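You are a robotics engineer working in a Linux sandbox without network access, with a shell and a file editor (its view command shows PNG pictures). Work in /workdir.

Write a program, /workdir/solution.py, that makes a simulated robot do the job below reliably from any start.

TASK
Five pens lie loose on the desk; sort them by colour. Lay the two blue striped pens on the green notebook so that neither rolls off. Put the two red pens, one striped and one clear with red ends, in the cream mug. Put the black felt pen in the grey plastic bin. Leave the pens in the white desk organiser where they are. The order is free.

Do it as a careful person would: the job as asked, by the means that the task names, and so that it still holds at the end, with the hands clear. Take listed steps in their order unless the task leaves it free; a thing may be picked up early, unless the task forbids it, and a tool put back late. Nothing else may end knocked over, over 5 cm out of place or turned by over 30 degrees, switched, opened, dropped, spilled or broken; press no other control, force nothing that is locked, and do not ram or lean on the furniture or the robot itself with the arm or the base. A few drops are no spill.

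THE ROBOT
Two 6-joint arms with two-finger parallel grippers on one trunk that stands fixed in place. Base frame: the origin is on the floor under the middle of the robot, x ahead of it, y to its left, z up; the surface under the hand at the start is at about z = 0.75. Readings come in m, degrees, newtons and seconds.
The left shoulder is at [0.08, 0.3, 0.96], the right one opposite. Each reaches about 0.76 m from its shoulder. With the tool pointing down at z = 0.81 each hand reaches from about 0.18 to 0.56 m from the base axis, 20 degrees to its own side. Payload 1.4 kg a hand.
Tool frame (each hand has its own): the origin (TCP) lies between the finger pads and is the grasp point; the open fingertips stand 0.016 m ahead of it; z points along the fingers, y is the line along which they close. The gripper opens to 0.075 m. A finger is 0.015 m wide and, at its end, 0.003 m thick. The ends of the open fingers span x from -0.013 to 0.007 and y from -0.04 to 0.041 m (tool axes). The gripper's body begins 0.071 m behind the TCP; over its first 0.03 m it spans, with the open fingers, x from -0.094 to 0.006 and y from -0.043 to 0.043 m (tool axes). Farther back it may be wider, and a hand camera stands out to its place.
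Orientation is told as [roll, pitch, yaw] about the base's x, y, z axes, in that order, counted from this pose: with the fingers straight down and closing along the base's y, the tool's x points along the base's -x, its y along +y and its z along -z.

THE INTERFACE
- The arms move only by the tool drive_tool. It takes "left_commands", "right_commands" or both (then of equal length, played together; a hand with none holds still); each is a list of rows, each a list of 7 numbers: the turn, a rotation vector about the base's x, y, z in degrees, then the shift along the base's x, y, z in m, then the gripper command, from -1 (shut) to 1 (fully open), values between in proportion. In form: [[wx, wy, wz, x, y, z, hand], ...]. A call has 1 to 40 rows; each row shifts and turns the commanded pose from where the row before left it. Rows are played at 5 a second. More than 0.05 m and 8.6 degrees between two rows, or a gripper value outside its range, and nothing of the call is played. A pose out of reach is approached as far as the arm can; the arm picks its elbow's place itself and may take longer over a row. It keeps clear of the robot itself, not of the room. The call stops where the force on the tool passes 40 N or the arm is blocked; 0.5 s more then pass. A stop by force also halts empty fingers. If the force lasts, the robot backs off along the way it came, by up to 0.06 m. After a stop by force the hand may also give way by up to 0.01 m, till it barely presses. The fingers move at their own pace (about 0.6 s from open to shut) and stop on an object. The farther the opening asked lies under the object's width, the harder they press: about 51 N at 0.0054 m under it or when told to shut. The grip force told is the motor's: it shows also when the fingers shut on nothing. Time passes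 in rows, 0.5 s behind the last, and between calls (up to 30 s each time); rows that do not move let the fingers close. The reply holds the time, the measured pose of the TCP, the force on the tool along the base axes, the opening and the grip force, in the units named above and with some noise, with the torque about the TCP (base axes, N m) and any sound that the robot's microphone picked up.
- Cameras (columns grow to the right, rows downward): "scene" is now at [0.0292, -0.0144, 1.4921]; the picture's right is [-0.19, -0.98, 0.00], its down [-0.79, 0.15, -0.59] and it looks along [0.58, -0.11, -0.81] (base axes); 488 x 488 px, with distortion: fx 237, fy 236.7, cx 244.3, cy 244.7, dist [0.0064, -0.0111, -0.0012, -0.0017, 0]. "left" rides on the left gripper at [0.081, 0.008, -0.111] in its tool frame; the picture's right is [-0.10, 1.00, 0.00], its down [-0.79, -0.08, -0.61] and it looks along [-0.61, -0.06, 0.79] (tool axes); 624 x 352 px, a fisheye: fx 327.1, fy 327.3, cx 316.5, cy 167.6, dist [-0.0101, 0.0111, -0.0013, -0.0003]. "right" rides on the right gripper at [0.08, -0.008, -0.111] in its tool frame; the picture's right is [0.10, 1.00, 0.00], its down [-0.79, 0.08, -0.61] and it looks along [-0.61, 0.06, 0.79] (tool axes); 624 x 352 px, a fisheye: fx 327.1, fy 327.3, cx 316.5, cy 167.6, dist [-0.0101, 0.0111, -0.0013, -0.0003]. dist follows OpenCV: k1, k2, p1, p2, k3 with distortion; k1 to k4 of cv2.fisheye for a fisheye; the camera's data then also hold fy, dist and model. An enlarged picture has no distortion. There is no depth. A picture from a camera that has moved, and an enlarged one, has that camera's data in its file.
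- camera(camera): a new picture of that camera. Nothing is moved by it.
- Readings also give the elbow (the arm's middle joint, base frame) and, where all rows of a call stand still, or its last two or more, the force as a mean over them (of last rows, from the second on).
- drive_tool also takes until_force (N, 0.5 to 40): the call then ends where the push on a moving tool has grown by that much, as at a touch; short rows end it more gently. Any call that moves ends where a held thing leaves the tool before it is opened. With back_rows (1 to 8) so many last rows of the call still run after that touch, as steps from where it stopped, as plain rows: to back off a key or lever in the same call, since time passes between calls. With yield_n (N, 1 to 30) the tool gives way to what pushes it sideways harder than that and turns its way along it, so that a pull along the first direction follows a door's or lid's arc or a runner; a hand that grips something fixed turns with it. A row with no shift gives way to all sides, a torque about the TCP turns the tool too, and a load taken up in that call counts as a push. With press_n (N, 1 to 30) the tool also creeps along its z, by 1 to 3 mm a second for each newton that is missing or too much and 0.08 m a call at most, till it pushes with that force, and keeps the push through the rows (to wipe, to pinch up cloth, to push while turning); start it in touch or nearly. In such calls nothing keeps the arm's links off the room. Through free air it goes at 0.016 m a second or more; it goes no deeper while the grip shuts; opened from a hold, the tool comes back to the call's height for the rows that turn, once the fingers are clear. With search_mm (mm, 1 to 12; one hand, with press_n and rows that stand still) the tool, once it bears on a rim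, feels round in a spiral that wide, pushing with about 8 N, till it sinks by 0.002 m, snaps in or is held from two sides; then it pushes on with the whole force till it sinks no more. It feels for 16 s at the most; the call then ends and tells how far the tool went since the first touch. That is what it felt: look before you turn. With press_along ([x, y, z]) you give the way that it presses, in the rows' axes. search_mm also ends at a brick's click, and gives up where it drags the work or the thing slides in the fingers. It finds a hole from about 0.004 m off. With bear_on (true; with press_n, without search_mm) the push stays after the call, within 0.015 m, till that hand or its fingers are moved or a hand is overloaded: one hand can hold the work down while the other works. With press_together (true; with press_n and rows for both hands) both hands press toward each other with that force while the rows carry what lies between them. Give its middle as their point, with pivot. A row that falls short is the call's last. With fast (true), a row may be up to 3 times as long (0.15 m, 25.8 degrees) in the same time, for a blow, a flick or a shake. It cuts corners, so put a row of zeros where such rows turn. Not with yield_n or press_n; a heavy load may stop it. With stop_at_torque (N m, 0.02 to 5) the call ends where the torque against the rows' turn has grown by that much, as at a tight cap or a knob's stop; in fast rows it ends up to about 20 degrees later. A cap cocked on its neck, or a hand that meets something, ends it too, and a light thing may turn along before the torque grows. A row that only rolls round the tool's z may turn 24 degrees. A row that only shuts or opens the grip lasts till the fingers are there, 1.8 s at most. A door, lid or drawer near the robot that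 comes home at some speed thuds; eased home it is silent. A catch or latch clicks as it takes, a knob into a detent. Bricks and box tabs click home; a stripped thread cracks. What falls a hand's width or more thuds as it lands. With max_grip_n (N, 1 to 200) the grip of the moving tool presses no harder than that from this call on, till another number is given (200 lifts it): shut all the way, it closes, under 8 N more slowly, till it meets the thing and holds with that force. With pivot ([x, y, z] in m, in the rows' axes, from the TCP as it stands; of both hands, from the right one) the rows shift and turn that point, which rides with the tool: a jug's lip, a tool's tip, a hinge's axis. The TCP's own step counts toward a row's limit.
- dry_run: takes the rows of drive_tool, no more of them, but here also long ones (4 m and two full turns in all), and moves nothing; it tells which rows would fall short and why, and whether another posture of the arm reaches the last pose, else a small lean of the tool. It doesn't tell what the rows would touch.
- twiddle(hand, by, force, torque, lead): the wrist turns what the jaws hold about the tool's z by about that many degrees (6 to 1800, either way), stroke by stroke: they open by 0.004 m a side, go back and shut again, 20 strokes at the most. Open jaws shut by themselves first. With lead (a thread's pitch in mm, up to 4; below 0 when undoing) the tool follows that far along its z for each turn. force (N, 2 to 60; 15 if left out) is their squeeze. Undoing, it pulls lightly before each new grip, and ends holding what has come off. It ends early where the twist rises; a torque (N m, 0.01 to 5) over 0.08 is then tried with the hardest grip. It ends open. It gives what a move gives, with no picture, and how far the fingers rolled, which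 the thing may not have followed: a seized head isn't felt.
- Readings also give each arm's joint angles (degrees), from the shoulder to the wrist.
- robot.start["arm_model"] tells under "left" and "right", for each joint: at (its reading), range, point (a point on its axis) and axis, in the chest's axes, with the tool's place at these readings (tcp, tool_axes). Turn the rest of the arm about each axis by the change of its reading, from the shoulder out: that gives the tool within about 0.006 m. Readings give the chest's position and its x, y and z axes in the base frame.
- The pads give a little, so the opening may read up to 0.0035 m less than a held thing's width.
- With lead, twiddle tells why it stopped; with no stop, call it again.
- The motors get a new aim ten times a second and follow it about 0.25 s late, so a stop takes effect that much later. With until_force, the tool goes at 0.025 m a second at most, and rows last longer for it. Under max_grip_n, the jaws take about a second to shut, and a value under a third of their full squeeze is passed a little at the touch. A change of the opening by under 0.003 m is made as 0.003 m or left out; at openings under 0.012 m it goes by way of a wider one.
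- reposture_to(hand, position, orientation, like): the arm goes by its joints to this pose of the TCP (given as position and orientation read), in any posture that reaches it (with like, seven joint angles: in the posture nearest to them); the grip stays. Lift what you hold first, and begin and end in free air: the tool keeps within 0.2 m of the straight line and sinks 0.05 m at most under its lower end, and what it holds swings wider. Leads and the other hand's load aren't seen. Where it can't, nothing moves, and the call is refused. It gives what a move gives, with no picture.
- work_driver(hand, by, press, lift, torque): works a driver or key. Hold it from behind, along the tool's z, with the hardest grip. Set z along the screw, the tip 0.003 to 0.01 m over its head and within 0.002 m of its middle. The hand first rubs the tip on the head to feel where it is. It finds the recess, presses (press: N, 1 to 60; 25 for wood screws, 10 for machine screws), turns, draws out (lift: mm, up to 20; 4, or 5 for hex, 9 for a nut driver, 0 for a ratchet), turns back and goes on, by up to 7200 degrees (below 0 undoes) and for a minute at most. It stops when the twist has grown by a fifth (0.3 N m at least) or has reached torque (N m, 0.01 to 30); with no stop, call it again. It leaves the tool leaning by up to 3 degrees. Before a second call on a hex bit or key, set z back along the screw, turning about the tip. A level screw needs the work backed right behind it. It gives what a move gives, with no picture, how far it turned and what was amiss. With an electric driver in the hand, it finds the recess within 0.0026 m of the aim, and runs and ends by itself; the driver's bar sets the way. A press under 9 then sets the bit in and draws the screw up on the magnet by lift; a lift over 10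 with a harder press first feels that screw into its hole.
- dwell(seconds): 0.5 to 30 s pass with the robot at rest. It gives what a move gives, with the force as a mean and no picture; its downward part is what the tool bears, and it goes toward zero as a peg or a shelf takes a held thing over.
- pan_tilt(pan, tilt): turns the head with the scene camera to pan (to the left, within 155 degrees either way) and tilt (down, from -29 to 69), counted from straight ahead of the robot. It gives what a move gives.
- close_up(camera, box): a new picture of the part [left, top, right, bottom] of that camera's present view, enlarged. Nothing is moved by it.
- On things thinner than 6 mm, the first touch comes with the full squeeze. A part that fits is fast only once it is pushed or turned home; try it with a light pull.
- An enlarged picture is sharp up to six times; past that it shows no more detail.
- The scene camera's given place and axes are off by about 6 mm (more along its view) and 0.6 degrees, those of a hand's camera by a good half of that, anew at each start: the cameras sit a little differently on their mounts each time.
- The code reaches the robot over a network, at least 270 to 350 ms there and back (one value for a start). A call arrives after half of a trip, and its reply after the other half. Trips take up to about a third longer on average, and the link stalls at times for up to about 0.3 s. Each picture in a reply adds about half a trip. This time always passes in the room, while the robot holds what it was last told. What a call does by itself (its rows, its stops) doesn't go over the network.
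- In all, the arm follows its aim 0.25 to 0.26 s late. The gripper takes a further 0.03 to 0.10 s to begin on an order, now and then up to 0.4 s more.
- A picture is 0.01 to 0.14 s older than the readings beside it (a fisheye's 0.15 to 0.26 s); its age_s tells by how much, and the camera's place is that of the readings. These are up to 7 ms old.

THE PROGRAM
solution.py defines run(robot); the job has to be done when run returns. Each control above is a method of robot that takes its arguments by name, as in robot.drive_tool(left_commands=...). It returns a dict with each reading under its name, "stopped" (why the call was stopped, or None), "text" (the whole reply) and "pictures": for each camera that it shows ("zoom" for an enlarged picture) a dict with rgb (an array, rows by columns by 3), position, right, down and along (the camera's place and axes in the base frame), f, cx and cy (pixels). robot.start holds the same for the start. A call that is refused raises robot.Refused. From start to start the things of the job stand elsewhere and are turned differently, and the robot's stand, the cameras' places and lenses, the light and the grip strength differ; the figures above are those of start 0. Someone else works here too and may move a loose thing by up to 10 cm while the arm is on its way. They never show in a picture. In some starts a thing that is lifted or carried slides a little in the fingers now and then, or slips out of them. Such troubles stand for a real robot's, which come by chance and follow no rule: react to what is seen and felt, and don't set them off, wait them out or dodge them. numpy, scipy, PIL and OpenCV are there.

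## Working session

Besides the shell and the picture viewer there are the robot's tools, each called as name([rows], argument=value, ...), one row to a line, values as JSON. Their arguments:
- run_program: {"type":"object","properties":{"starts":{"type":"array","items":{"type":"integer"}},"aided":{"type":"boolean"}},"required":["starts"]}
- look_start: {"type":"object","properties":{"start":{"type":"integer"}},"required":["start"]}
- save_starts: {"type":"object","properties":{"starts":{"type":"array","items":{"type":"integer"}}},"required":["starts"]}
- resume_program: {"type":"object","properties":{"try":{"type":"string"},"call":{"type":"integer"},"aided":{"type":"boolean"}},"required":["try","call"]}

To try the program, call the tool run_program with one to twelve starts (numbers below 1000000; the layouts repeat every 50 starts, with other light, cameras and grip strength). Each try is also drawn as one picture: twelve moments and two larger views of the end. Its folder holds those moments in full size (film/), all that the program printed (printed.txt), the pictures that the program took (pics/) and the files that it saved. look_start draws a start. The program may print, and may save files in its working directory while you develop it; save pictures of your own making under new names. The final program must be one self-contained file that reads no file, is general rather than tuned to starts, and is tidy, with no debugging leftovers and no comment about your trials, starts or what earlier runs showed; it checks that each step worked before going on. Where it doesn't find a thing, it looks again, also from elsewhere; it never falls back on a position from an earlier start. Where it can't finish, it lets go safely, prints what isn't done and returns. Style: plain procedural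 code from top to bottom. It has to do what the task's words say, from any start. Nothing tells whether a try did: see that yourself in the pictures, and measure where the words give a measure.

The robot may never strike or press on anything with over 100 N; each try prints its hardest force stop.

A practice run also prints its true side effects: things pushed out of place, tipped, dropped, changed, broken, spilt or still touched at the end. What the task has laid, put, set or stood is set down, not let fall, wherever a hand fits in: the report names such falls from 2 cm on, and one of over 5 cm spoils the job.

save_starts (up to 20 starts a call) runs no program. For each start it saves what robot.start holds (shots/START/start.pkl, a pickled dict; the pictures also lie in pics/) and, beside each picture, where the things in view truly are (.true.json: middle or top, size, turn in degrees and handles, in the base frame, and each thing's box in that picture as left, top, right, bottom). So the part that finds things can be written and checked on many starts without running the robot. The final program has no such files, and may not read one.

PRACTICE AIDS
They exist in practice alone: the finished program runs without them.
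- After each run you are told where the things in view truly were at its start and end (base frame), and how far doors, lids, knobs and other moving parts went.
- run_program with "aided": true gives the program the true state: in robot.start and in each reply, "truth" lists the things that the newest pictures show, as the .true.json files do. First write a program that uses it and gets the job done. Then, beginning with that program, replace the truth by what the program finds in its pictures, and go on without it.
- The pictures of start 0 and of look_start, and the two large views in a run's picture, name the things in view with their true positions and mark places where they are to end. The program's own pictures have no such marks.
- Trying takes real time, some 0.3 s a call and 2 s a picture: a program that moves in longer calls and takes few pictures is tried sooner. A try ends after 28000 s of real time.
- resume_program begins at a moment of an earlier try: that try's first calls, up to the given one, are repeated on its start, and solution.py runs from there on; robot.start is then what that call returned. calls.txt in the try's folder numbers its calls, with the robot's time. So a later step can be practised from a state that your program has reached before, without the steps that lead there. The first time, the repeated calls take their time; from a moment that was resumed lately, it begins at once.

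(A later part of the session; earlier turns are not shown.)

View /workdir/dev/m0.png

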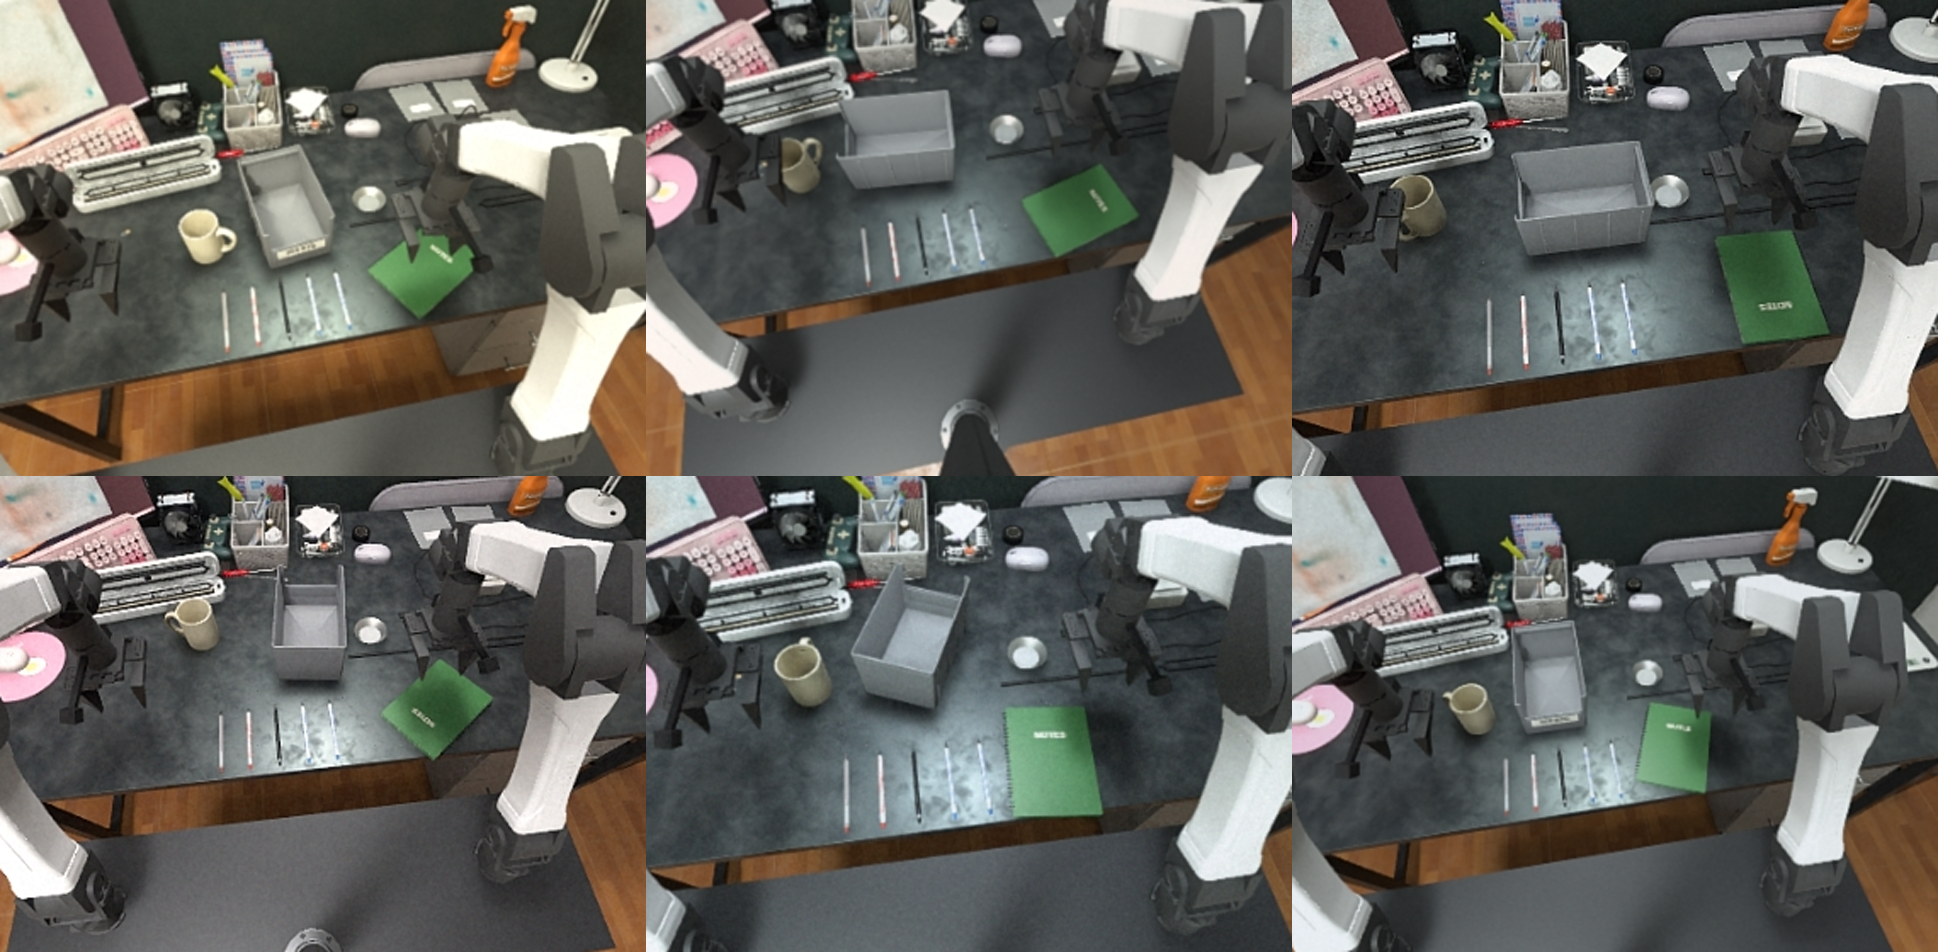

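```bash
cd /workdir; cat > solution.py <<'EOF'
import numpy as np, pickle, time
from scipy.spatial.transform import Rotation as Rot
DOWN=np.diag([-1.,1,-1])
LOG=[]
def ori(r,h): return Rot.from_euler('xyz',r[h+'_orientation'],degrees=True).as_matrix()@DOWN
def run(robot):
    r=robot.start
    cmd={h:[np.array(r[h+'_position']),ori(r,h)] for h in('left','right')}
    def log(tag,r):
        LOG.append((tag,r,{h:[c[0].copy(),c[1].copy()] for h,c in cmd.items()})); return r
    def go(h,p,rpy,g=1,step=0.03):
        R=Rot.from_euler('xyz',rpy,degrees=True).as_matrix()@DOWN
        d=np.array(p)-cmd[h][0]; w=Rot.from_matrix(R@cmd[h][1].T).as_rotvec(degrees=True)
        n=int(max(1,np.ceil(np.linalg.norm(d)/step),np.ceil(np.linalg.norm(w)/7)))
        rows=[[*(w/n),*(d/n),g]]*n+[[0]*6+[g]]*2
        t=time.time()
        r=robot.drive_tool(**{h+'_commands':[[float(x) for x in q] for q in rows]})
        cmd[h]=[np.array(p,float),R]
        print(h,p,rpy,'->',r[h+'_position'],r[h+'_orientation'],r[h+'_contact_force'],r['stopped'],list(r.get('pictures',{})),round(time.time()-t,2),r['clock'])
        return log('go',r)
    log('start',r)
    r=go('left',[0.35,0.42,0.95],[0,0,0]); print(r['text'])
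    r=go('right',[0.30,-0.55,0.95],[0,0,0])
    r=log('pt',robot.pan_tilt(pan=0,tilt=58)); print(r['text'],list(r['pictures']))
    r=log('scene',robot.camera(camera='scene')); print(r['text'])
    r=log('zoom',robot.close_up(camera='scene',box=[124,130,364,370])); print(r['text'],{k:(v.shape if k=='rgb' else v) for k,v in r['pictures']['zoom'].items()})
    r=log('zoom',robot.close_up(camera='scene',box=[190,210,310,330]))
    r=log('zoom',robot.close_up(camera='scene',box=[200,230,290,300]));print(r['pictures']['zoom']['rgb'].shape)
    go('left',[0.38,0.1,0.90],[0,0,0]); log('left',robot.camera(camera='left'))
    r=log('zoom',robot.close_up(camera='left',box=[160,0,480,300]));print({k:(v.shape if k=='rgb' else v) for k,v in r['pictures']['zoom'].items()})
    go('left',[0.38,0.1,0.82],[0,0,0],0); log('left',robot.camera(camera='left'))
    go('left',[0.38,0.1,0.82],[0,-25,0],-1); log('left',robot.camera(camera='left'))
    go('left',[0.38,0.1,1.0],[0,-25,0],1)
    for p,rpy in (([0.45,0.05,1.1],[0,-90,0]),([0.35,0.0,1.1],[-70,0,0]),([0.35,0.05,1.0],[0,0,-90])):
        r=go('left',p,rpy)
        log('zoom',robot.close_up(camera='scene',box=[60,60,320,320]))
    go('left',[0.35,0.1,0.9],[0,0,0])
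    go('right',[0.38,-0.15,0.93],[0,-52,90]); log('right',robot.camera(camera='right'))
    go('left',[0.35,0.1,0.9],[0,0,80]); log('right',robot.camera(camera='right'))
    go('left',[0.35,0.1,0.9],[0,0,80],-0.7); log('right',robot.camera(camera='right'))
    r=robot.dry_run(left_commands=[[0,0,0,0.3,0,0,1]]); print(r)
    pickle.dump(LOG,open('log.pkl','wb'))
EOF
```

```text
(no output)
```

run_program(starts=[0], aided=true)

```text
start 0: the program ran to its end; ended at 46 s after 29 calls; force stops 0; side effects: none; picture: runs/002_start0/film.png
truly, at the start (base frame, m): clear gel pen middle [0.417, 0.1, 0.754], turned -90.0 degrees; mug middle [0.591, 0.111, 0.797], turned -111.0 degrees; striped ballpoint pen middle [0.417, 0.04, 0.754], turned -90.0 degrees; felt pen middle [0.417, -0.02, 0.754], turned -90.0 degrees; parts bin middle [0.64, -0.059, 0.812], turned -82.0 degrees; striped ballpoint pen middle [0.417, -0.08, 0.754], turned -90.0 degrees; notebook middle [0.458, -0.335, 0.756], turned -150.0 degrees; striped ballpoint pen middle [0.417, -0.14, 0.754], turned -90.0 degrees; new sealing strip length middle [0.6, -0.308, 0.753], turned to 0.0 degrees (shut 0.0, open 50.0); new sealing strip length middle [0.6, -0.266, 0.753], turned to -0.0 degrees (shut 0.0, open 50.0); new sealing strip middle [0.6, -0.35, 0.754], turned -90.0 degrees; new sealing strip length middle [0.6, -0.224, 0.753], turned to -0.0 degrees (shut 0.0, open 50.0); new sealing strip length middle [0.6, -0.392, 0.753], turned to 0.0 degrees (shut 0.0, open 50.0); new sealing strip length middle [0.6, -0.434, 0.753], turned to -0.0 degrees (shut 0.0, open 50.0); steel screw dish middle [0.662, -0.265, 0.76], turned -90.0 degrees; new sealing strip length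 middle [0.6, -0.476, 0.753], turned to -0.0 degrees (shut 0.0, open 50.0)
truly, at the end (base frame, m): clear gel pen middle [0.417, 0.1, 0.754], turned -90.0 degrees; mug middle [0.591, 0.111, 0.797], turned -111.0 degrees; striped ballpoint pen middle [0.417, 0.04, 0.754], turned -90.0 degrees; felt pen middle [0.417, -0.02, 0.754], turned -90.0 degrees; parts bin middle [0.64, -0.059, 0.812], turned -82.0 degrees; striped ballpoint pen middle [0.417, -0.08, 0.754], turned -90.0 degrees; notebook middle [0.458, -0.335, 0.756], turned -150.0 degrees; striped ballpoint pen middle [0.417, -0.14, 0.754], turned -90.0 degrees; new sealing strip length middle [0.6, -0.224, 0.753], turned to -0.0 degrees (shut 0.0, open 50.0); new sealing strip length middle [0.6, -0.266, 0.753], turned to -0.0 degrees (shut 0.0, open 50.0); new sealing strip length middle [0.6, -0.308, 0.753], turned to 0.0 degrees (shut 0.0, open 50.0); new sealing strip middle [0.6, -0.35, 0.754], turned -90.0 degrees; steel screw dish middle [0.662, -0.265, 0.76], turned -90.0 degrees; new sealing strip length middle [0.6, -0.392, 0.753], turned to 0.0 degrees (shut 0.0, open 50.0); new sealing strip length middle [0.6, -0.434, 0.753], turned to -0.0 degrees (shut 0.0, open 50.0); new sealing strip length middle [0.6, -0.476, 0.753], turned to -0.0 degrees (shut 0.0, open 50.0)
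truly, parts that move: new sealing strip length turns from 0 (shut) to 50 (open) degrees: 0 at the start, 0 to 0 on the way, 0 at the end; new sealing strip length turns from 0 (shut) to 50 (open) degrees: -0 at the start, -0 to -0 on the way, -0 at the end; new sealing strip length turns from 0 (shut) to 50 (open) degrees: -0 at the start, -0 to -0 on the way, -0 at the end; new sealing strip length turns from 0 (shut) to 50 (open) degrees: 0 at the start, 0 to 0 on the way, 0 at the end; new sealing strip length turns from 0 (shut) to 50 (open) degrees: -0 at the start, -0 to -0 on the way, -0 at the end; new sealing strip length turns from 0 (shut) to 50 (open) degrees: -0 at the start, -0 to -0 on the way, -0 at the end; pink mouse left button slides from 0 (shut) to 1 (open) mm: -0 at the start, -0 to -0 on the way, -0 at the end
{'name': 'mug', 'centre': [0.591, 0.111, 0.797], 'size': [0.116, 0.078, 0.095], 'yaw': -111.0, 'tilt': 0, 'foot_top_z': [0.75, 0.845], 'handles': [[0.571, 0.061, 0.805]]}, {'name': 'striped ballpoint pen', 'centre': [0.417, 0.04, 0.754], 'size': [0.008, 0.008, 0.146], 'yaw': -90.0, 'tilt': 90, 'foot_top_z': [0.75, 0.758]}, {'name': 'felt pen', 'centre': [0.417, -0.02, 0.754], 'size': [0.008, 0.008, 0.146], 'yaw': -90.0, 'tilt': 90, 'foot_top_z': [0.75, 0.758]}, {'name': 'parts bin', 'centre': [0.64, -0.059, 0.812], 'size': [0.15, 0.235, 0.125], 'yaw': -82.0, 'tilt': 0, 'foot_top_z': [0.75, 0.875], 'handles': [[0.527, -0.075, 0.815]]}, {'name': 'striped ballpoint pen', 'centre': [0.417, -0.08, 0.754], 'size': [0.008, 0.008, 0.146], 'yaw': -90.0, 'tilt': 90, 'foot_top_z': [0.75, 0.758]}, {'name': 'notebook', 'centre': [0.458, -0.335, 0.756], 'size': [0.155, 0.21, 0.013], 'yaw': -150.0, 'tilt': 0, 'foot_top_z': [0.75, 0.763]}, {'name': 'striped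 ballpoint pen', 'centre': [0.417, -0.14, 0.754], 'size': [0.008, 0.008, 0.146], 'yaw': -90.0, 'tilt': 90, 'foot_top_z': [0.75, 0.758]}, {'name': 'new sealing strip length', 'centre': [0.6, -0.224, 0.753], 'moves': 'turns', 'axis': [1.0, 0.0, 0.0], 'pivot': [0.6, -0.245, 0.753], 'now': -0.0, 'shut_open': [0.0, 50.0]}, {'name': 'new sealing strip length', 'centre': [0.6, -0.266, 0.753], 'moves': 'turns', 'axis': [1.0, 0.0, 0.0], 'pivot': [0.6, -0.287, 0.753], 'now': -0.0, 'shut_open': [0.0, 50.0]}, {'name': 'new sealing strip length', 'centre': [0.6, -0.308, 0.753], 'moves': 'turns', 'axis': [1.0, 0.0, 0.0], 'pivot': [0.6, -0.329, 0.753], 'now': 0.0, 'shut_open': [0.0, 50.0]}, {'name': 'new sealing strip', 'centre': [0.6, -0.35, 0.754], 'size': [0.041, 0.008, 0.007], 'yaw': -90.0, 'tilt': 0, 'foot_top_z': [0.75, 0.757]}, {'name': 'steel screw dish', 'centre': [0.662, -0.265, 0.76], 'size': [0.08, 0.076, 0.02], 'yaw': -90.0, 'tilt': 0, 'foot_top_z': [0.75, 0.77]}, {'name': 'new sealing strip length', 'centre': [0.6, -0.392, 0.753], 'moves': 'turns', 'axis': [-1.0, 0.0, 0.0], 'pivot': [0.6, -0.371, 0.753], 'now': 0.0, 'shut_open': [0.0, 50.0]}, {'name': 'new sealing strip length', 'centre': [0.6, -0.434, 0.753], 'moves': 'turns', 'axis': [-1.0, 0.0, 0.0], 'pivot': [0.6, -0.413, 0.753], 'now': -0.0, 'shut_open': [0.0, 50.0]}, {'name': 'new sealing strip length', 'centre': [0.6, -0.476, 0.753], 'moves': 'turns', 'axis': [-1.0, 0.0, 0.0], 'pivot': [0.6, -0.455, 0.753], 'now': -0.0, 'shut_open': [0.0, 50.0]}], 'pictures': {}}
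```

```bash
cd /workdir/runs/002_start0; ls . pics; cut -c1-420 printed.txt | head -70
```

```text
.:
calls.txt
film
film.png
log.pkl
pics
printed.txt
solution.py

pics:
000_left.json
000_left.png
000_right.json
000_right.png
000_scene.json
000_scene.png
005_scene.json
005_scene.png
006_zoom.json
006_zoom.png
007_zoom.json
007_zoom.png
008_zoom.json
008_zoom.png
011_left.json
011_left.png
012_zoom.json
012_zoom.png
014_left.json
014_left.png
017_left.json
017_left.png
021_zoom.json
021_zoom.png
023_zoom.json
023_zoom.png
026_zoom.json
026_zoom.png
030_right.json
030_right.png
033_right.json
033_right.png
035_right.json
035_right.png
left [0.35, 0.42, 0.95] [0, 0, 0] -> [0.3494, 0.4193, 0.9459] [-0.1, 0.6, 0.4] [0.6, -0.4, -0.5] None [] 1.28 2.1
clock: 2.1
left_position: [0.3494, 0.4193, 0.9459]
left_orientation: [-0.1, 0.6, 0.4]
left_contact_force: [0.6, -0.4, -0.5]
left_mean force: [0.58, 0.02, -1.27]
left_moment: [0.04, -0.03, 0.04]
left_grip_width: 0.075
left_gripper_force: 0.0
left_joint angles: [-19.7, 18.9, 0.0, 90.3, 71.4, 90.1, -19.3]
left_elbow: [0.16, 0.336, 1.2101]
right_position: [0.4007, -0.2994, 0.8896]
right_orientation: [-0.3, -0.6, 0.6]
right_contact_force: [-0.4, -0.4, 0.8]
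right_mean force: [0.17, 0.2, 0.08]
right_moment: [-0.02, -0.02, 0.0]
right_grip_width: 0.075
right_gripper_force: 0.1
right_joint angles: [0.3, 26.7, 0.0, 92.1, 60.6, 90.3, -0.2]
right_elbow: [0.199, -0.299, 1.1958]
left joints allow a turn about the tool's z of: [100.0, -140.0]
chest position: [-0.0, 0.0, 0.9601]
chest axes: [[1.0, 0.0, 0.0], [0.0, 1.0, 0.0], [0.0, 0.0, 1.0]]
head pan, tilt: [-10.8, 54.0]
right [0.3, -0.55, 0.95] [0, 0, 0] -> [0.2979, -0.5501, 0.9512] [-0.6, -0.1, 0.0] [-2.9, 3.2, -1.1] None [] 1.84 5.3
clock: 6.8
left_position: [0.3496, 0.4194, 0.9461]
left_orientation: [-0.1, 0.6, 0.4]
left_contact_force: [0.8, 0.1, -1.6]
left_moment: [0.02, -0.06, 0.06]
left_grip_width: 0.075
left_gripper_force: 0.1
left_joint angles: [-19.7, 18.9, 0.0, 90.2, 71.4, 90.1, -19.3]
left_elbow: [0.1589, 0.3361, 1.2101]
right_position: [0.298, -0.5501, 0.9512]
right_orientation: [-0.6, -0.1, 0.0]
right_contact_force: [-3.8, 3.2, -2.0]
right_moment: [-0.05, 0.02, -0.06]
right_grip_width: 0.075
right_gripper_force: 0.0
right_joint angles: [-41.4, 23.0, 0.0, 83.4, 73.1, 90.4, -41.4]
right_elbow: [0.1518, -0.3809, 1.203]
chest position: [-0.0, 0.0, 0.9601]
chest axes: [[1.0, 0.0, 0.0], [0.0, 1.0, 0.0], [0.0, 0.0, 1.0]]
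head pan, tilt: [0.0, 58.0] []
taken
2.03 times; it has an f, cx and cy of its own {'position': array([0.026 , 0.    , 1.4869]), 'right': array([ 6.e-04, -1.e+00,  0.e+00]), 'down': array([-8.479e-01, -5.000e-04, -5.302e-01]), 'along': array([ 5.302e-01,  3.000e-04, -8.479e-01]), 'f': 480.5, 'cx': 243.7, 'cy': 232.5, 'age_s': 0.041, 'rgb': (488, 488, 3)}
(488, 488, 3)
left [0.38, 0.1, 0.9] [0, 0, 0] -> [0.379, 0.0993, 0.9022] [-0.8, -0.2, 0.0] [-4.6, 3.6, -0.9] None [] 1.96 12.1
{'position': array([0.2984, 0.1088, 1.0123]), 'right': array([ 0.097 ,  0.9952, -0.0132]), 'down': array([ 0.7851, -0.0683,  0.6156]), 'along': array([ 0.6117, -0.0701, -0.788 ]), 'f': 525.5, 'cx': 303.6, 'cy': 351.6, 'age_s': 0.204, 'rgb': (624, 624, 3)}
left [0.38, 0.1, 0.82] [0, 0, 0] -> [0.3818, 0.0985, 0.8262] [-0.6, -0.7, 0.1] [-0.5, -0.1, 1.9] None [] 1.09 14.9
left [0.38, 0.1, 0.82] [0, -25, 0] -> [0.379, 0.101, 0.8171] [0.1, -24.4, 0.0] [4.6, -1.7, -1.0] None [] 1.21 17.4
left [0.38, 0.1, 1.0] [0, -25, 0] -> [0.3801, 0.102, 0.9949] [0.3, -24.3, -0.2] [0.0, 1.8, -2.0] None [] 1.47 20.5
left [0.45, 0.05, 1.1] [0, -90, 0] -> [0.4506, 0.0503, 1.1063] [-114.9, -89.2, 114.8] [0.7, 0.8, 2.3] None [] 1.69 23.7
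left [0.35, 0.0, 1.1] [-70, 0, 0] -> [0.3475, 0.0004, 1.1023] [-69.9, -0.3, 0.2] [-2.3, 0.6, 0.2] None [] 2.54 28.6
left [0.35, 0.05, 1.0] [0, 0, -90] -> [0.3469, 0.022, 1.0588] [-41.1, -15.3, -37.2] [-7.1, 3.2, -4.6] None [] 1.48 31.5
left [0.35, 0.1, 0.9] [0, 0, 0] -> [0.3471, 0.0703, 0.9552] [-40.3, -15.1, 51.9] [3.5, -1.4, 1.0] None [] 2.13 35.8
right [0.38, -0.15, 0.93] [0, -52, 90] -> [0.3773, -0.1526, 0.9283] [0.4, -51.5, 89.5] [-0.7, -0.9, -1.1] None [] 2.45 40.1
left [0.35, 0.1, 0.9] [0, 0, 80] -> [0.3463, 0.0721, 0.9531] [-40.4, -14.5, 82.7] [-1.3, 3.1, -1.7] None [] 1.29 42.5
left [0.35, 0.1, 0.9] [0, 0, 80] -> [0.3473, 0.0726, 0.953] [-40.5, -15.0, 83.1] [-0.9, 2.8, -1.8] None [] 1.08 44.9
{'stopped': None, 'text': 'every row is in reach', 'every row is in reach': '', 'truth': [{'name': 'clear gel pen', 'centre': [0.417, 0.1, 0.754], 'size': [0.008, 0.008, 0.146], 'yaw': -90.0, 'tilt': 90, 'foot_top_z': [0.75, 0.758]}, {'name': 'mug', 'centre': [0.591, 0.111, 0.797], 'size': [0.116, 0.078, 0.095], 'yaw': -111.0, 'tilt': 0, 'foot_top_z': [0.75, 0.845], 'handles': [[0.571, 0.061, 0.805]]}, {'name': 'stri
```

View /workdir/runs/002_start0/film.png

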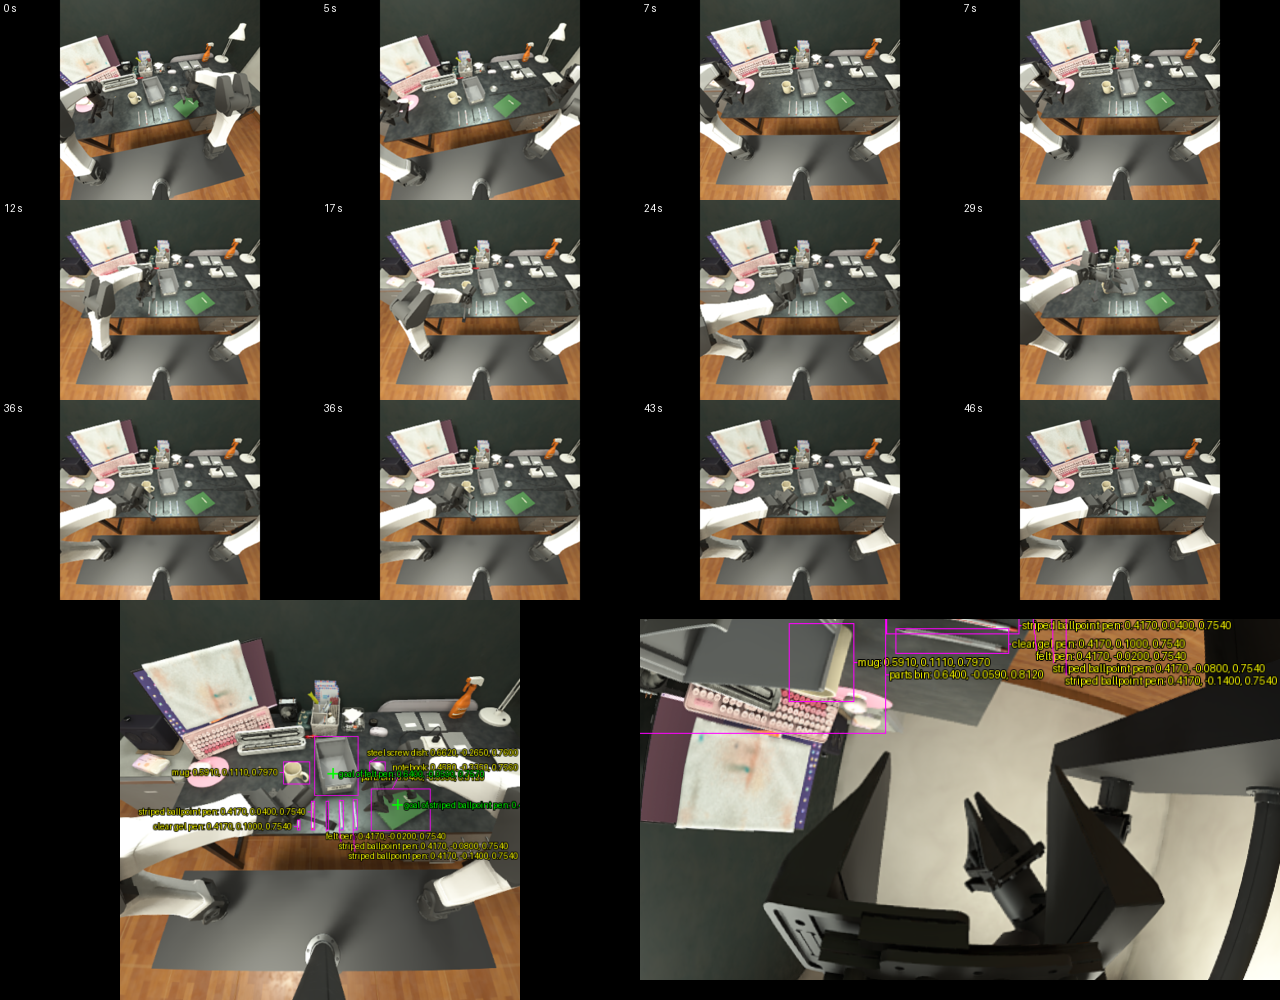

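```bash
cd /workdir/runs/002_start0; python3 -c "
import pickle,cv2,numpy as np
L=pickle.load(open('log.pkl','rb'))
for i,(t,r,c) in enumerate(L):
    if t=='go' and abs(r['left_position'][2]-1.0588)<1e-3: print({k:v for k,v in r.items() if k not in('truth','text') and not k.startswith('right')})
im=[cv2.imread(f'pics/{n}_zoom.png') for n in('006','007','008','021','023','026')]
cv2.imwrite('../../dev/a.png',np.vstack([np.hstack(im[:3]),np.hstack(im[3:])]))
im=[cv2.imread(f'pics/{n}.png') for n in('011_left','014_left','017_left','030_right')]
z=cv2.resize(cv2.imread('pics/012_zoom.png'),(704,704))
cv2.imwrite('../../dev/b.png',np.hstack([np.vstack([np.hstack(im[:2]),np.hstack(im[2:])]),z]))
"
```

```text
{'stopped': None, 'clock': 31.5, 'left_position': [0.3469, 0.022, 1.0588], 'left_orientation': [-41.1, -15.3, -37.2], 'left_contact_force': [-7.1, 3.2, -4.6], 'left_moment': [-0.07, -0.02, 0.03], 'left_grip_width': 0.0749, 'left_gripper_force': 0.1, 'left_joint angles': [28.6, 32.5, 0.0, 52.4, 87.3, 47.2, -11.3], 'left_elbow': [0.2019, 0.2229, 1.183], 'left hand out of reach, approached as far as the arm can': 'row 8 (row 8: joint 4 at its end (1 is at the shoulder); short by 0.005 m and 5.0 degrees)', "left joints allow a turn about the tool's z of": [110.0, -130.0], 'chest position': [-0.0, 0.0, 0.9601], 'chest axes': [[1.0, 0.0, 0.0], [0.0, 1.0, 0.0], [0.0, 0.0, 1.0]], 'head pan, tilt': [0.0, 58.0], 'pictures': {}}
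```

View /workdir/dev/a.png

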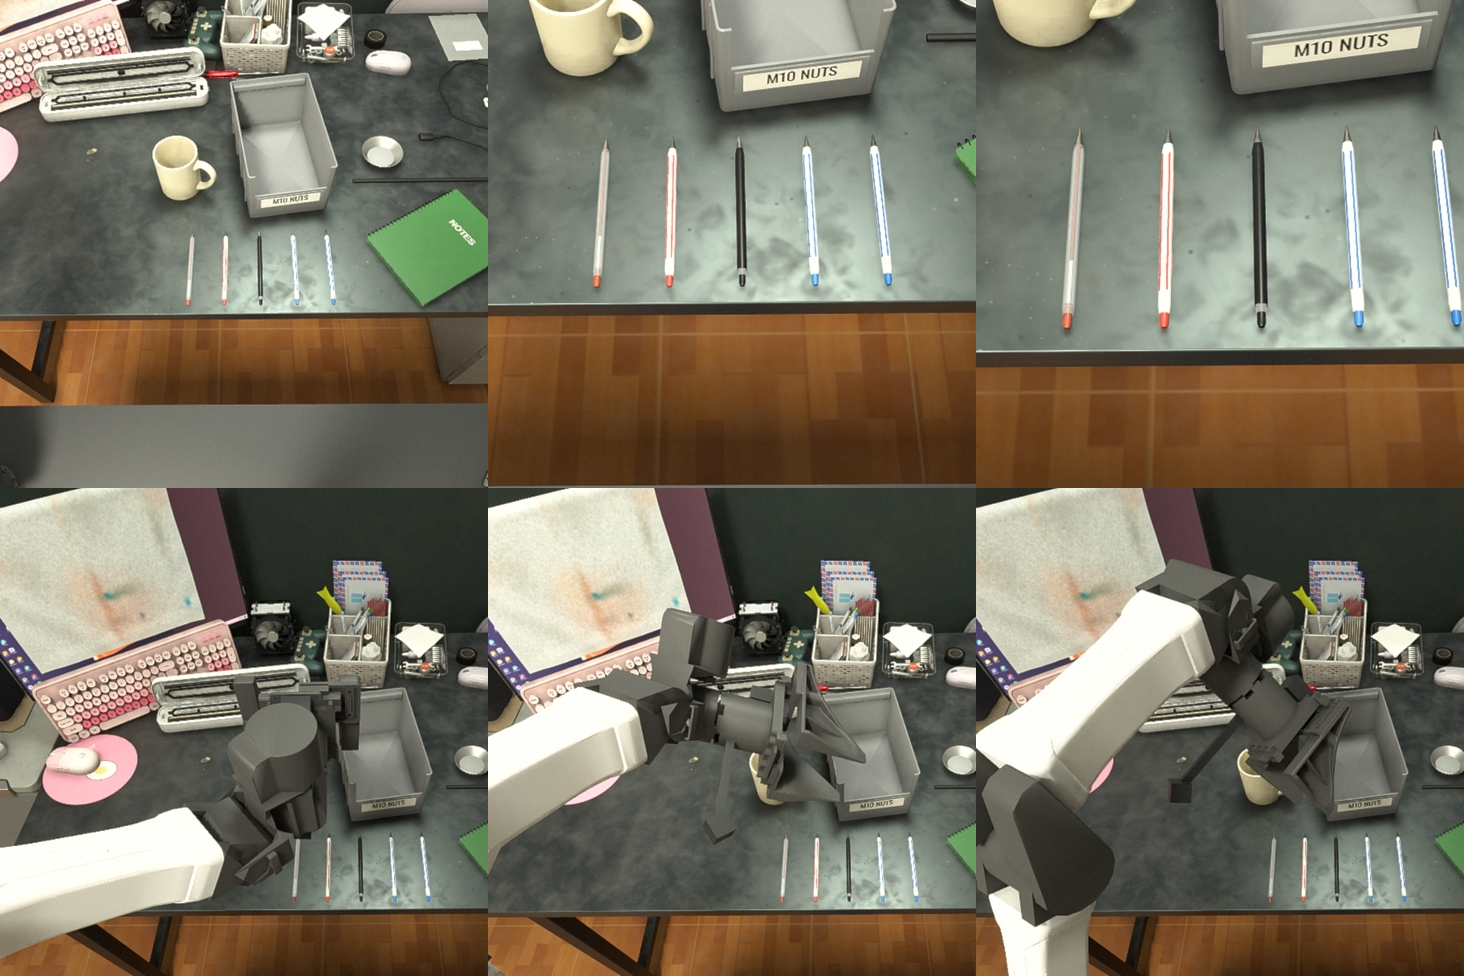

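View /workdir/dev/b.png

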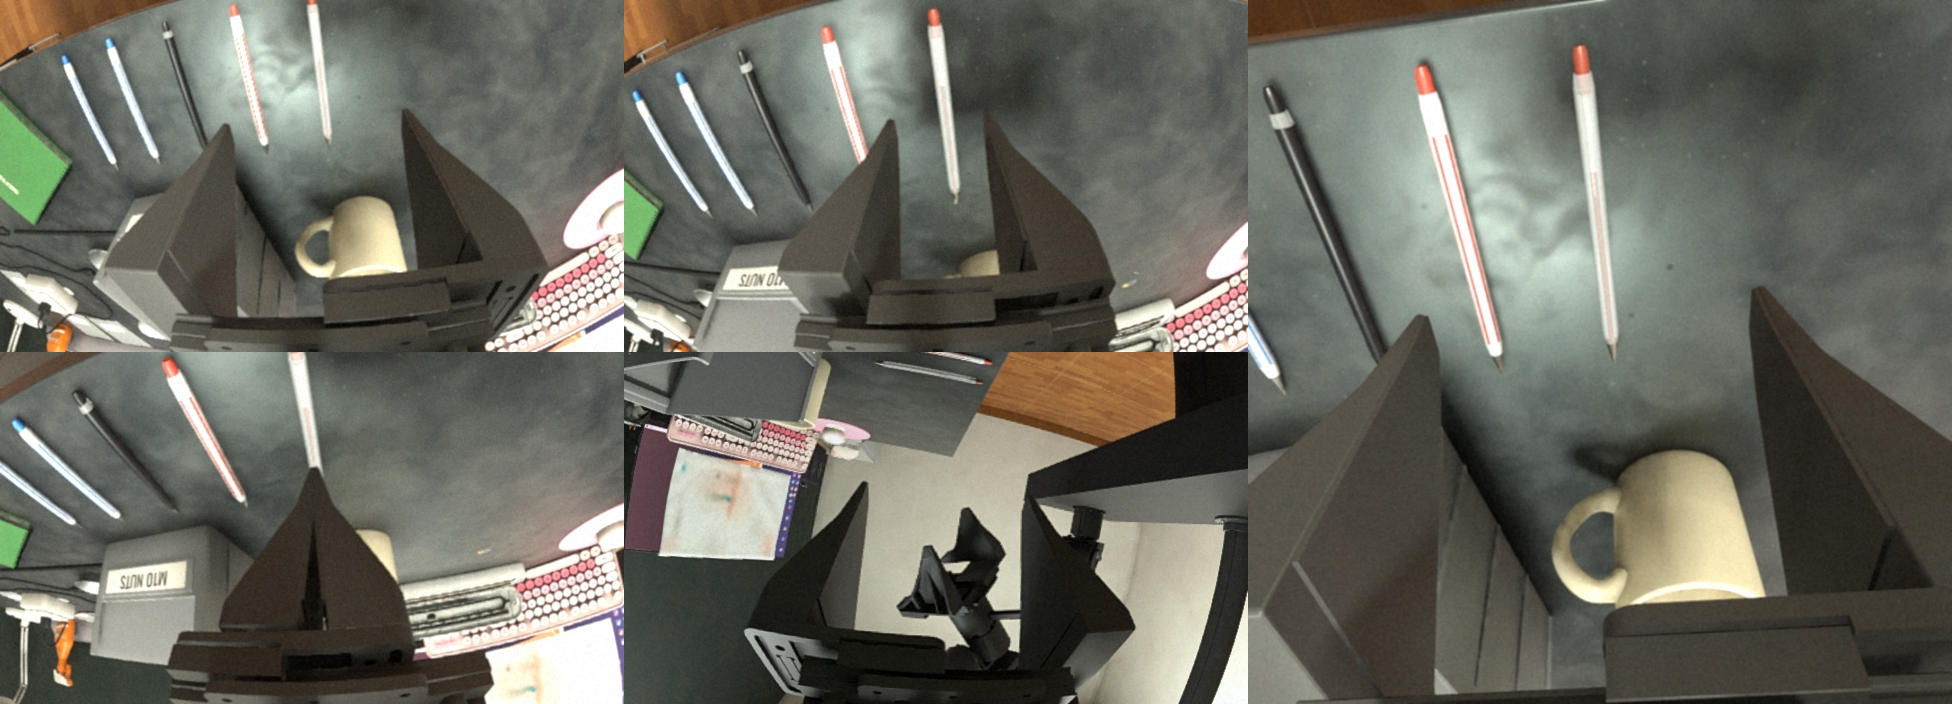

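```bash
cd /workdir; cat > dev/kin.py <<'EOF'
import numpy as np
from scipy.spatial.transform import Rotation as Rot
DOWN=np.diag([-1.,1,-1])
def rot(axis,deg): return Rot.from_rotvec(np.array(axis,float)*deg,degrees=True).as_matrix()
def fk_model(m,q,pts=False):
    R=np.eye(3);t=np.zeros(3);P=[];A=[]
    for i in range(7):
        a=np.array(m['axis'][i]);p=np.array(m['point'][i])
        P.append(R@p+t);A.append(R@a)
        if np.linalg.norm(a)<.5: continue
        Ri=rot(a/np.linalg.norm(a),q[i]-m['at'][i])
        t=t+R@(p-Ri@p);R=R@Ri
    out=(R@np.array(m['tcp'])+t+[0,0,.96],R@np.array(m['tool_axes']).T)
    return (out,np.array(P),np.array(A)) if pts else out
def ori(r,h): return Rot.from_euler('xyz',r[h+'_orientation'],degrees=True).as_matrix()@DOWN
EOF
cd dev; python3 -c "
import pickle,numpy as np
from kin import *
np.set_printoptions(precision=4,suppress=True)
L=pickle.load(open('../runs/002_start0/log.pkl','rb'))
for h in('left','right'):
  for s in (0,1):
    m=pickle.load(open(f'../shots/{s}/start.pkl','rb'))['arm_model'][h]
    o,P,A=fk_model(m,[0,0,0,90,90,90,0],True)
    print(h,o[0],o[1].ravel()); 
    if s==0: print(np.hstack([P,A]))
m=L[0][1]['arm_model']['left']
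for t,r,c in L:
    if t=='go':
        p,R=fk_model(m,r['left_joint angles'])
        print((p-r['left_position'])*1000,Rot.from_matrix(R@ori(r,'left').T).as_rotvec(degrees=True))
    if t=='left': tt=r
print(tt.keys(),tt['truth'][0])
"; cat ../shots/0/pics/000_right.true.json | cut -c1-700
```

```text
left [0.281  0.3001 1.0437] [-1.     -0.      0.     -0.      1.      0.0001 -0.0001  0.0001 -1.    ]
[[ 0.06    0.3    -0.0409  0.      0.     -1.    ]
 [ 0.08    0.3     0.      0.      1.      0.    ]
 [ 0.08    0.3     0.      0.      0.      0.    ]
 [ 0.08    0.3     0.264   0.      1.      0.    ]
 [ 0.325   0.3     0.324   0.      1.      0.    ]
 [ 0.3645  0.3     0.25    1.     -0.      0.    ]
 [ 0.325   0.3     0.2147 -0.     -0.0001  1.    ]]
left [0.281  0.3    1.0437] [-1.  0.  0.  0.  1.  0. -0.  0. -1.]
right [ 0.281  -0.2999  1.0436] [-1.     -0.0001 -0.0001  0.      1.      0.0001  0.      0.0001 -1.    ]
[[ 0.06   -0.3    -0.0409  0.      0.      1.    ]
 [ 0.08   -0.3     0.     -0.      1.      0.    ]
 [ 0.08   -0.3     0.      0.      0.      0.    ]
 [ 0.08   -0.3     0.264  -0.      1.     -0.    ]
 [ 0.325  -0.3     0.324  -0.      1.     -0.    ]
 [ 0.3645 -0.3     0.25   -1.     -0.      0.    ]
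 [ 0.325  -0.3     0.2147 -0.0001  0.0001 -1.    ]]
right [ 0.281  -0.3     1.0437] [-1.     -0.      0.0002 -0.      1.      0.0001 -0.0001  0.0001 -1.    ]
[-0.0834  0.1075  0.1753] [ 0.0011 -0.002  -0.0008]
[0.2497 0.2625 0.3372] [ 0.0348 -0.0962 -0.0008]
[-0.054   0.0765 -0.0936] [ 0.0368  0.0444 -0.0011]
[-0.269  -0.1243 -0.0686] [-0.0069  0.0036  0.0024]
[0.2956 0.3541 0.4297] [-0.0205 -0.0434  0.0454]
[-0.3693  0.0814 -0.3193] [ 0.0901  0.1055 -0.0105]
[-0.0576 -0.2234  0.2036] [-0.0473 -0.0019 -0.0987]
[-0.1572 -0.2878 -0.1103] [ 0.0197 -0.0628 -0.0017]
[ 0.3367  0.0077 -0.4506] [-0.0149 -0.0718  0.0349]
[-0.0718  0.1721 -0.0035] [-0.0032 -0.017  -0.0019]
[-0.2414  0.4486 -0.4965] [ 0.0568  0.0631 -0.0019]
[-0.0737  0.1247  0.228 ] [ 0.0609 -0.0386  0.0241]
[ 0.1234  0.4474 -0.1855] [0.0406 0.0262 0.016 ]
dict_keys(['stopped', 'text', 'taken', 'truth', 'pictures']) {'name': 'clear gel pen', 'centre': [0.417, 0.1, 0.754], 'size': [0.008, 0.008, 0.146], 'yaw': -90.0, 'tilt': 90, 'foot_top_z': [0.75, 0.758]}
{"time_s": 0.0, "things": [{"name": "clear gel pen", "centre": [0.417, 0.1, 0.754], "size": [0.008, 0.008, 0.146], "yaw": -90.0, "tilt": 90, "foot_top_z": [0.75, 0.758], "box": [591, 64, 664, 169]}, {"name": "mug", "centre": [0.591, 0.111, 0.797], "size": [0.116, 0.078, 0.095], "yaw": -111.0, "tilt": 0, "foot_top_z": [0.75, 0.845], "handles": [[0.571, 0.061, 0.805]], "box": [553, 198, 619, 284]}, {"name": "striped ballpoint pen", "centre": [0.417, 0.04, 0.754], "size": [0.008, 0.008, 0.146], "yaw": -90.0, "tilt": 90, "foot_top_z": [0.75, 0.758], "box": [565, 50, 644, 165]}, {"name": "felt pen", "centre": [0.417, -0.02, 0.754], "size": [0.008, 0.008, 0.146], "yaw": -90.0, "tilt": 90, "foot_to
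```

```bash
cd /workdir; cat > dev/base.py <<'EOF'
import numpy as np, cv2, pickle, time
from scipy.spatial.transform import Rotation as Rot
DOWN=np.diag([-1.,1,-1])
SIDE={'left':1.0,'right':-1.0}
LIM=np.array([[-140,140],[-88,118],[2,175],[-88,88],[-88,88],[-118,118]],float)
FORE=np.hypot(.245,.06); FANG=np.degrees(np.arctan2(.06,.245))
def eul(seq,a): return Rot.from_euler(seq,a,degrees=True).as_matrix()
def fk(h,q):
    q=np.atleast_2d(q); a=np.radians(q)
    f=a[:,1]+a[:,2]-np.radians(FANG); s=a[:,1:4].sum(1)
    r=.02+.264*np.sin(a[:,1])+FORE*np.sin(f)+.074*np.sin(s)
    z=.96+.264*np.cos(a[:,1])+FORE*np.cos(f)+.074*np.cos(s)
    R=eul('ZYX',np.c_[q[:,0],np.degrees(s)-180,q[:,4]])@eul('z',q[:,5:6])@DOWN
    W=np.c_[.06+r*np.cos(a[:,0]),.3*SIDE[h]+r*np.sin(a[:,0]),z]
    return W+R@np.array([.044,0,.1663]),R
def ik(h,p,R):
    p=np.atleast_2d(p);R=np.reshape(R,(-1,3,3))
    W=p-R@np.array([.044,0,.1663])-[.06,.3*SIDE[h],.96]
    a1=np.arctan2(W[:,1],W[:,0])
    M=eul('z',-np.degrees(a1)[:,None])@R@DOWN
    pitch=np.arctan2(M[:,0,2],M[:,2,2]);a5=np.arcsin(np.clip(-M[:,1,2],-1,1));a6=np.arctan2(M[:,1,0],M[:,1,1])
    r=np.hypot(W[:,0],W[:,1])-.02+.074*np.sin(pitch); z=W[:,2]+.074*np.cos(pitch)
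    c=(r*r+z*z-.264**2-FORE**2)/(2*.264*FORE); b=np.arccos(np.clip(c,-1,1))
    a2=np.arctan2(r,z)-np.arctan2(FORE*np.sin(b),.264+FORE*np.cos(b)); a3=b+np.radians(FANG)
    q=np.degrees(np.c_[a1,a2,a3,pitch+np.pi-a2-a3,a5,a6])
    m=np.minimum(np.minimum(q-LIM[:,0],LIM[:,1]-q).min(1),np.degrees(b)-10-100*np.maximum(c-1,0))
    return q,m
def pose(r,h): return np.array(r[h+'_position']),eul('xyz',r[h+'_orientation'])@DOWN
def joints(r,h):
    j=r[h+'_joint angles'];s=SIDE[h]
    return np.array([-s*j[0],j[1],j[3],j[4],s*(j[5]-90),s*j[6]])
def project(pic,P):
    d=(np.asarray(P)-pic['position'])@np.array([pic['right'],pic['down'],pic['along']]).T
    x,y,z=d[...,0],d[...,1],d[...,2]
    if pic.get('model')=='fisheye':
        r=np.hypot(x,y)+1e-12;t=np.arctan2(r,z);k=pic['dist']
        s=t*(1+k[0]*t**2+k[1]*t**4+k[2]*t**6+k[3]*t**8)/r;u,v=x*s,y*s
    else:
        u,v=x/z,y/z
        if pic.get('model')=='radial':
            k=pic['dist'];r2=u*u+v*v;s=1+k[0]*r2+k[1]*r2*r2+k[4]*r2**3
            u,v=u*s+2*k[2]*u*v+k[3]*(r2+2*u*u),v*s+k[2]*(r2+2*v*v)+2*k[3]*u*v
    return np.stack([u*pic['f']+pic['cx'],v*pic.get('fy',pic['f'])+pic['cy']],-1)
def go(robot,S,h,p,R,g,speed=0.03,**kw):
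    p0,R0=pose(S['r'],h)
    q0=ik(h,p0,R0)[0][0];q1,m=ik(h,p,R);q1=q1[0]
    assert m[0]>0,(p,m,q1)
    for n in range(1,39):
        P,RR=fk(h,q0+np.linspace(0,1,n+1)[:,None]*(q1-q0))
        d=np.diff(P,axis=0);w=Rot.from_matrix(RR[1:]@RR[:-1].transpose(0,2,1)).as_rotvec(degrees=True)
        if np.linalg.norm(d,axis=1).max()<speed and np.linalg.norm(w,axis=1).max()<8:break
    rows=np.c_[w,d,np.full(n,g)].tolist()+[[0]*6+[g]]
    S['r']=robot.drive_tool(**{h+'_commands':rows},**kw)
    return S['r']
EOF
cat dev/base.py > solution.py; cat >> solution.py <<'EOF'
def run(robot):
    S={'r':robot.start};LOG=[]
    for h in SIDE: go(robot,S,h,[0.24,0.52*SIDE[h],0.98],eul('xyz',[0,0,50*SIDE[h]])@DOWN,1)
    robot.pan_tilt(pan=0,tilt=58)
    r=robot.camera(camera='scene');sc=r['pictures']['scene'];truth=r['truth']
    LOG.append(('scene',sc,truth))
    pens=[t for t in truth if 'pen' in t['name']]
    mid=np.mean([t['centre'] for t in pens],0)
    for c,w in (([.52,.2,.75],110),([.52,-.25,.75],110),([.4,.15,.75],80),([.4,-.25,.75],80),(mid,55)):
        u=project(sc,c);LOG.append(('zoom',robot.close_up(camera='scene',box=[int(u[0]-w),int(u[1]-w),int(u[0]+w),int(u[1]+w)])['pictures']['zoom']))
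    rng=np.random.default_rng(1)
    for h in SIDE:
        n=0
        go(robot,S,h,[0.33,0.2*SIDE[h],0.98],DOWN,1)
        while n<14:
            R=eul('xyz',[rng.uniform(-35,35),rng.uniform(-40,15),rng.uniform(-80,80)-30*SIDE[h]])@DOWN
            p=mid+[rng.uniform(-.15,.1),rng.uniform(-.15,.15),rng.uniform(.17,.23)]
            d=R.T@(mid-p)-[.081,0,-.111];d/=np.linalg.norm(d)
            if ik(h,p,R)[1][0]<8 or abs(d[1])>.2 or not -0.5<d[0]<-0.36: continue
            n+=1
            r=go(robot,S,h,p,R,1)
            LOG.append((h,robot.camera(camera=h)['pictures'][h],{k:v for k,v in r.items() if k not in('truth','text')}))
        go(robot,S,h,[0.3,0.2*SIDE[h],1.0],DOWN,1)
        go(robot,S,h,[0.24,0.52*SIDE[h],0.98],eul('xyz',[0,0,50*SIDE[h]])@DOWN,1)
    pickle.dump(LOG,open('log.pkl','wb'))
EOF
cd dev; python3 -c "
from base import *
L=pickle.load(open('../runs/002_start0/log.pkl','rb'))
for t,r,c in L[::4]:
  if t=='go':
    for h in SIDE:
        p,R=pose(r,h);q,m=ik(h,p,R);print(np.round(q[0]-joints(r,h),1),m.round(1),np.abs(fk(h,q)[0]-p).max().round(6))
"
```

```text
[ 0. -0.  0. -0. -0. -0.] [21.2] 0.0
[-0.   0.  -0.1  0.1  0.   0. ] [14.8] 0.0
[-0.   0.   0.  -0.   0.1 -0. ] [40.1] 0.0
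[ 0.  -0.   0.1 -0.  -0.1 -0. ] [14.9] 0.0
[-0.   0.1 -0.2  0.2 -0.  -0. ] [0.5] 0.0
[-0.  -0.1  0.1 -0.2  0.   0. ] [15.] 0.0
```

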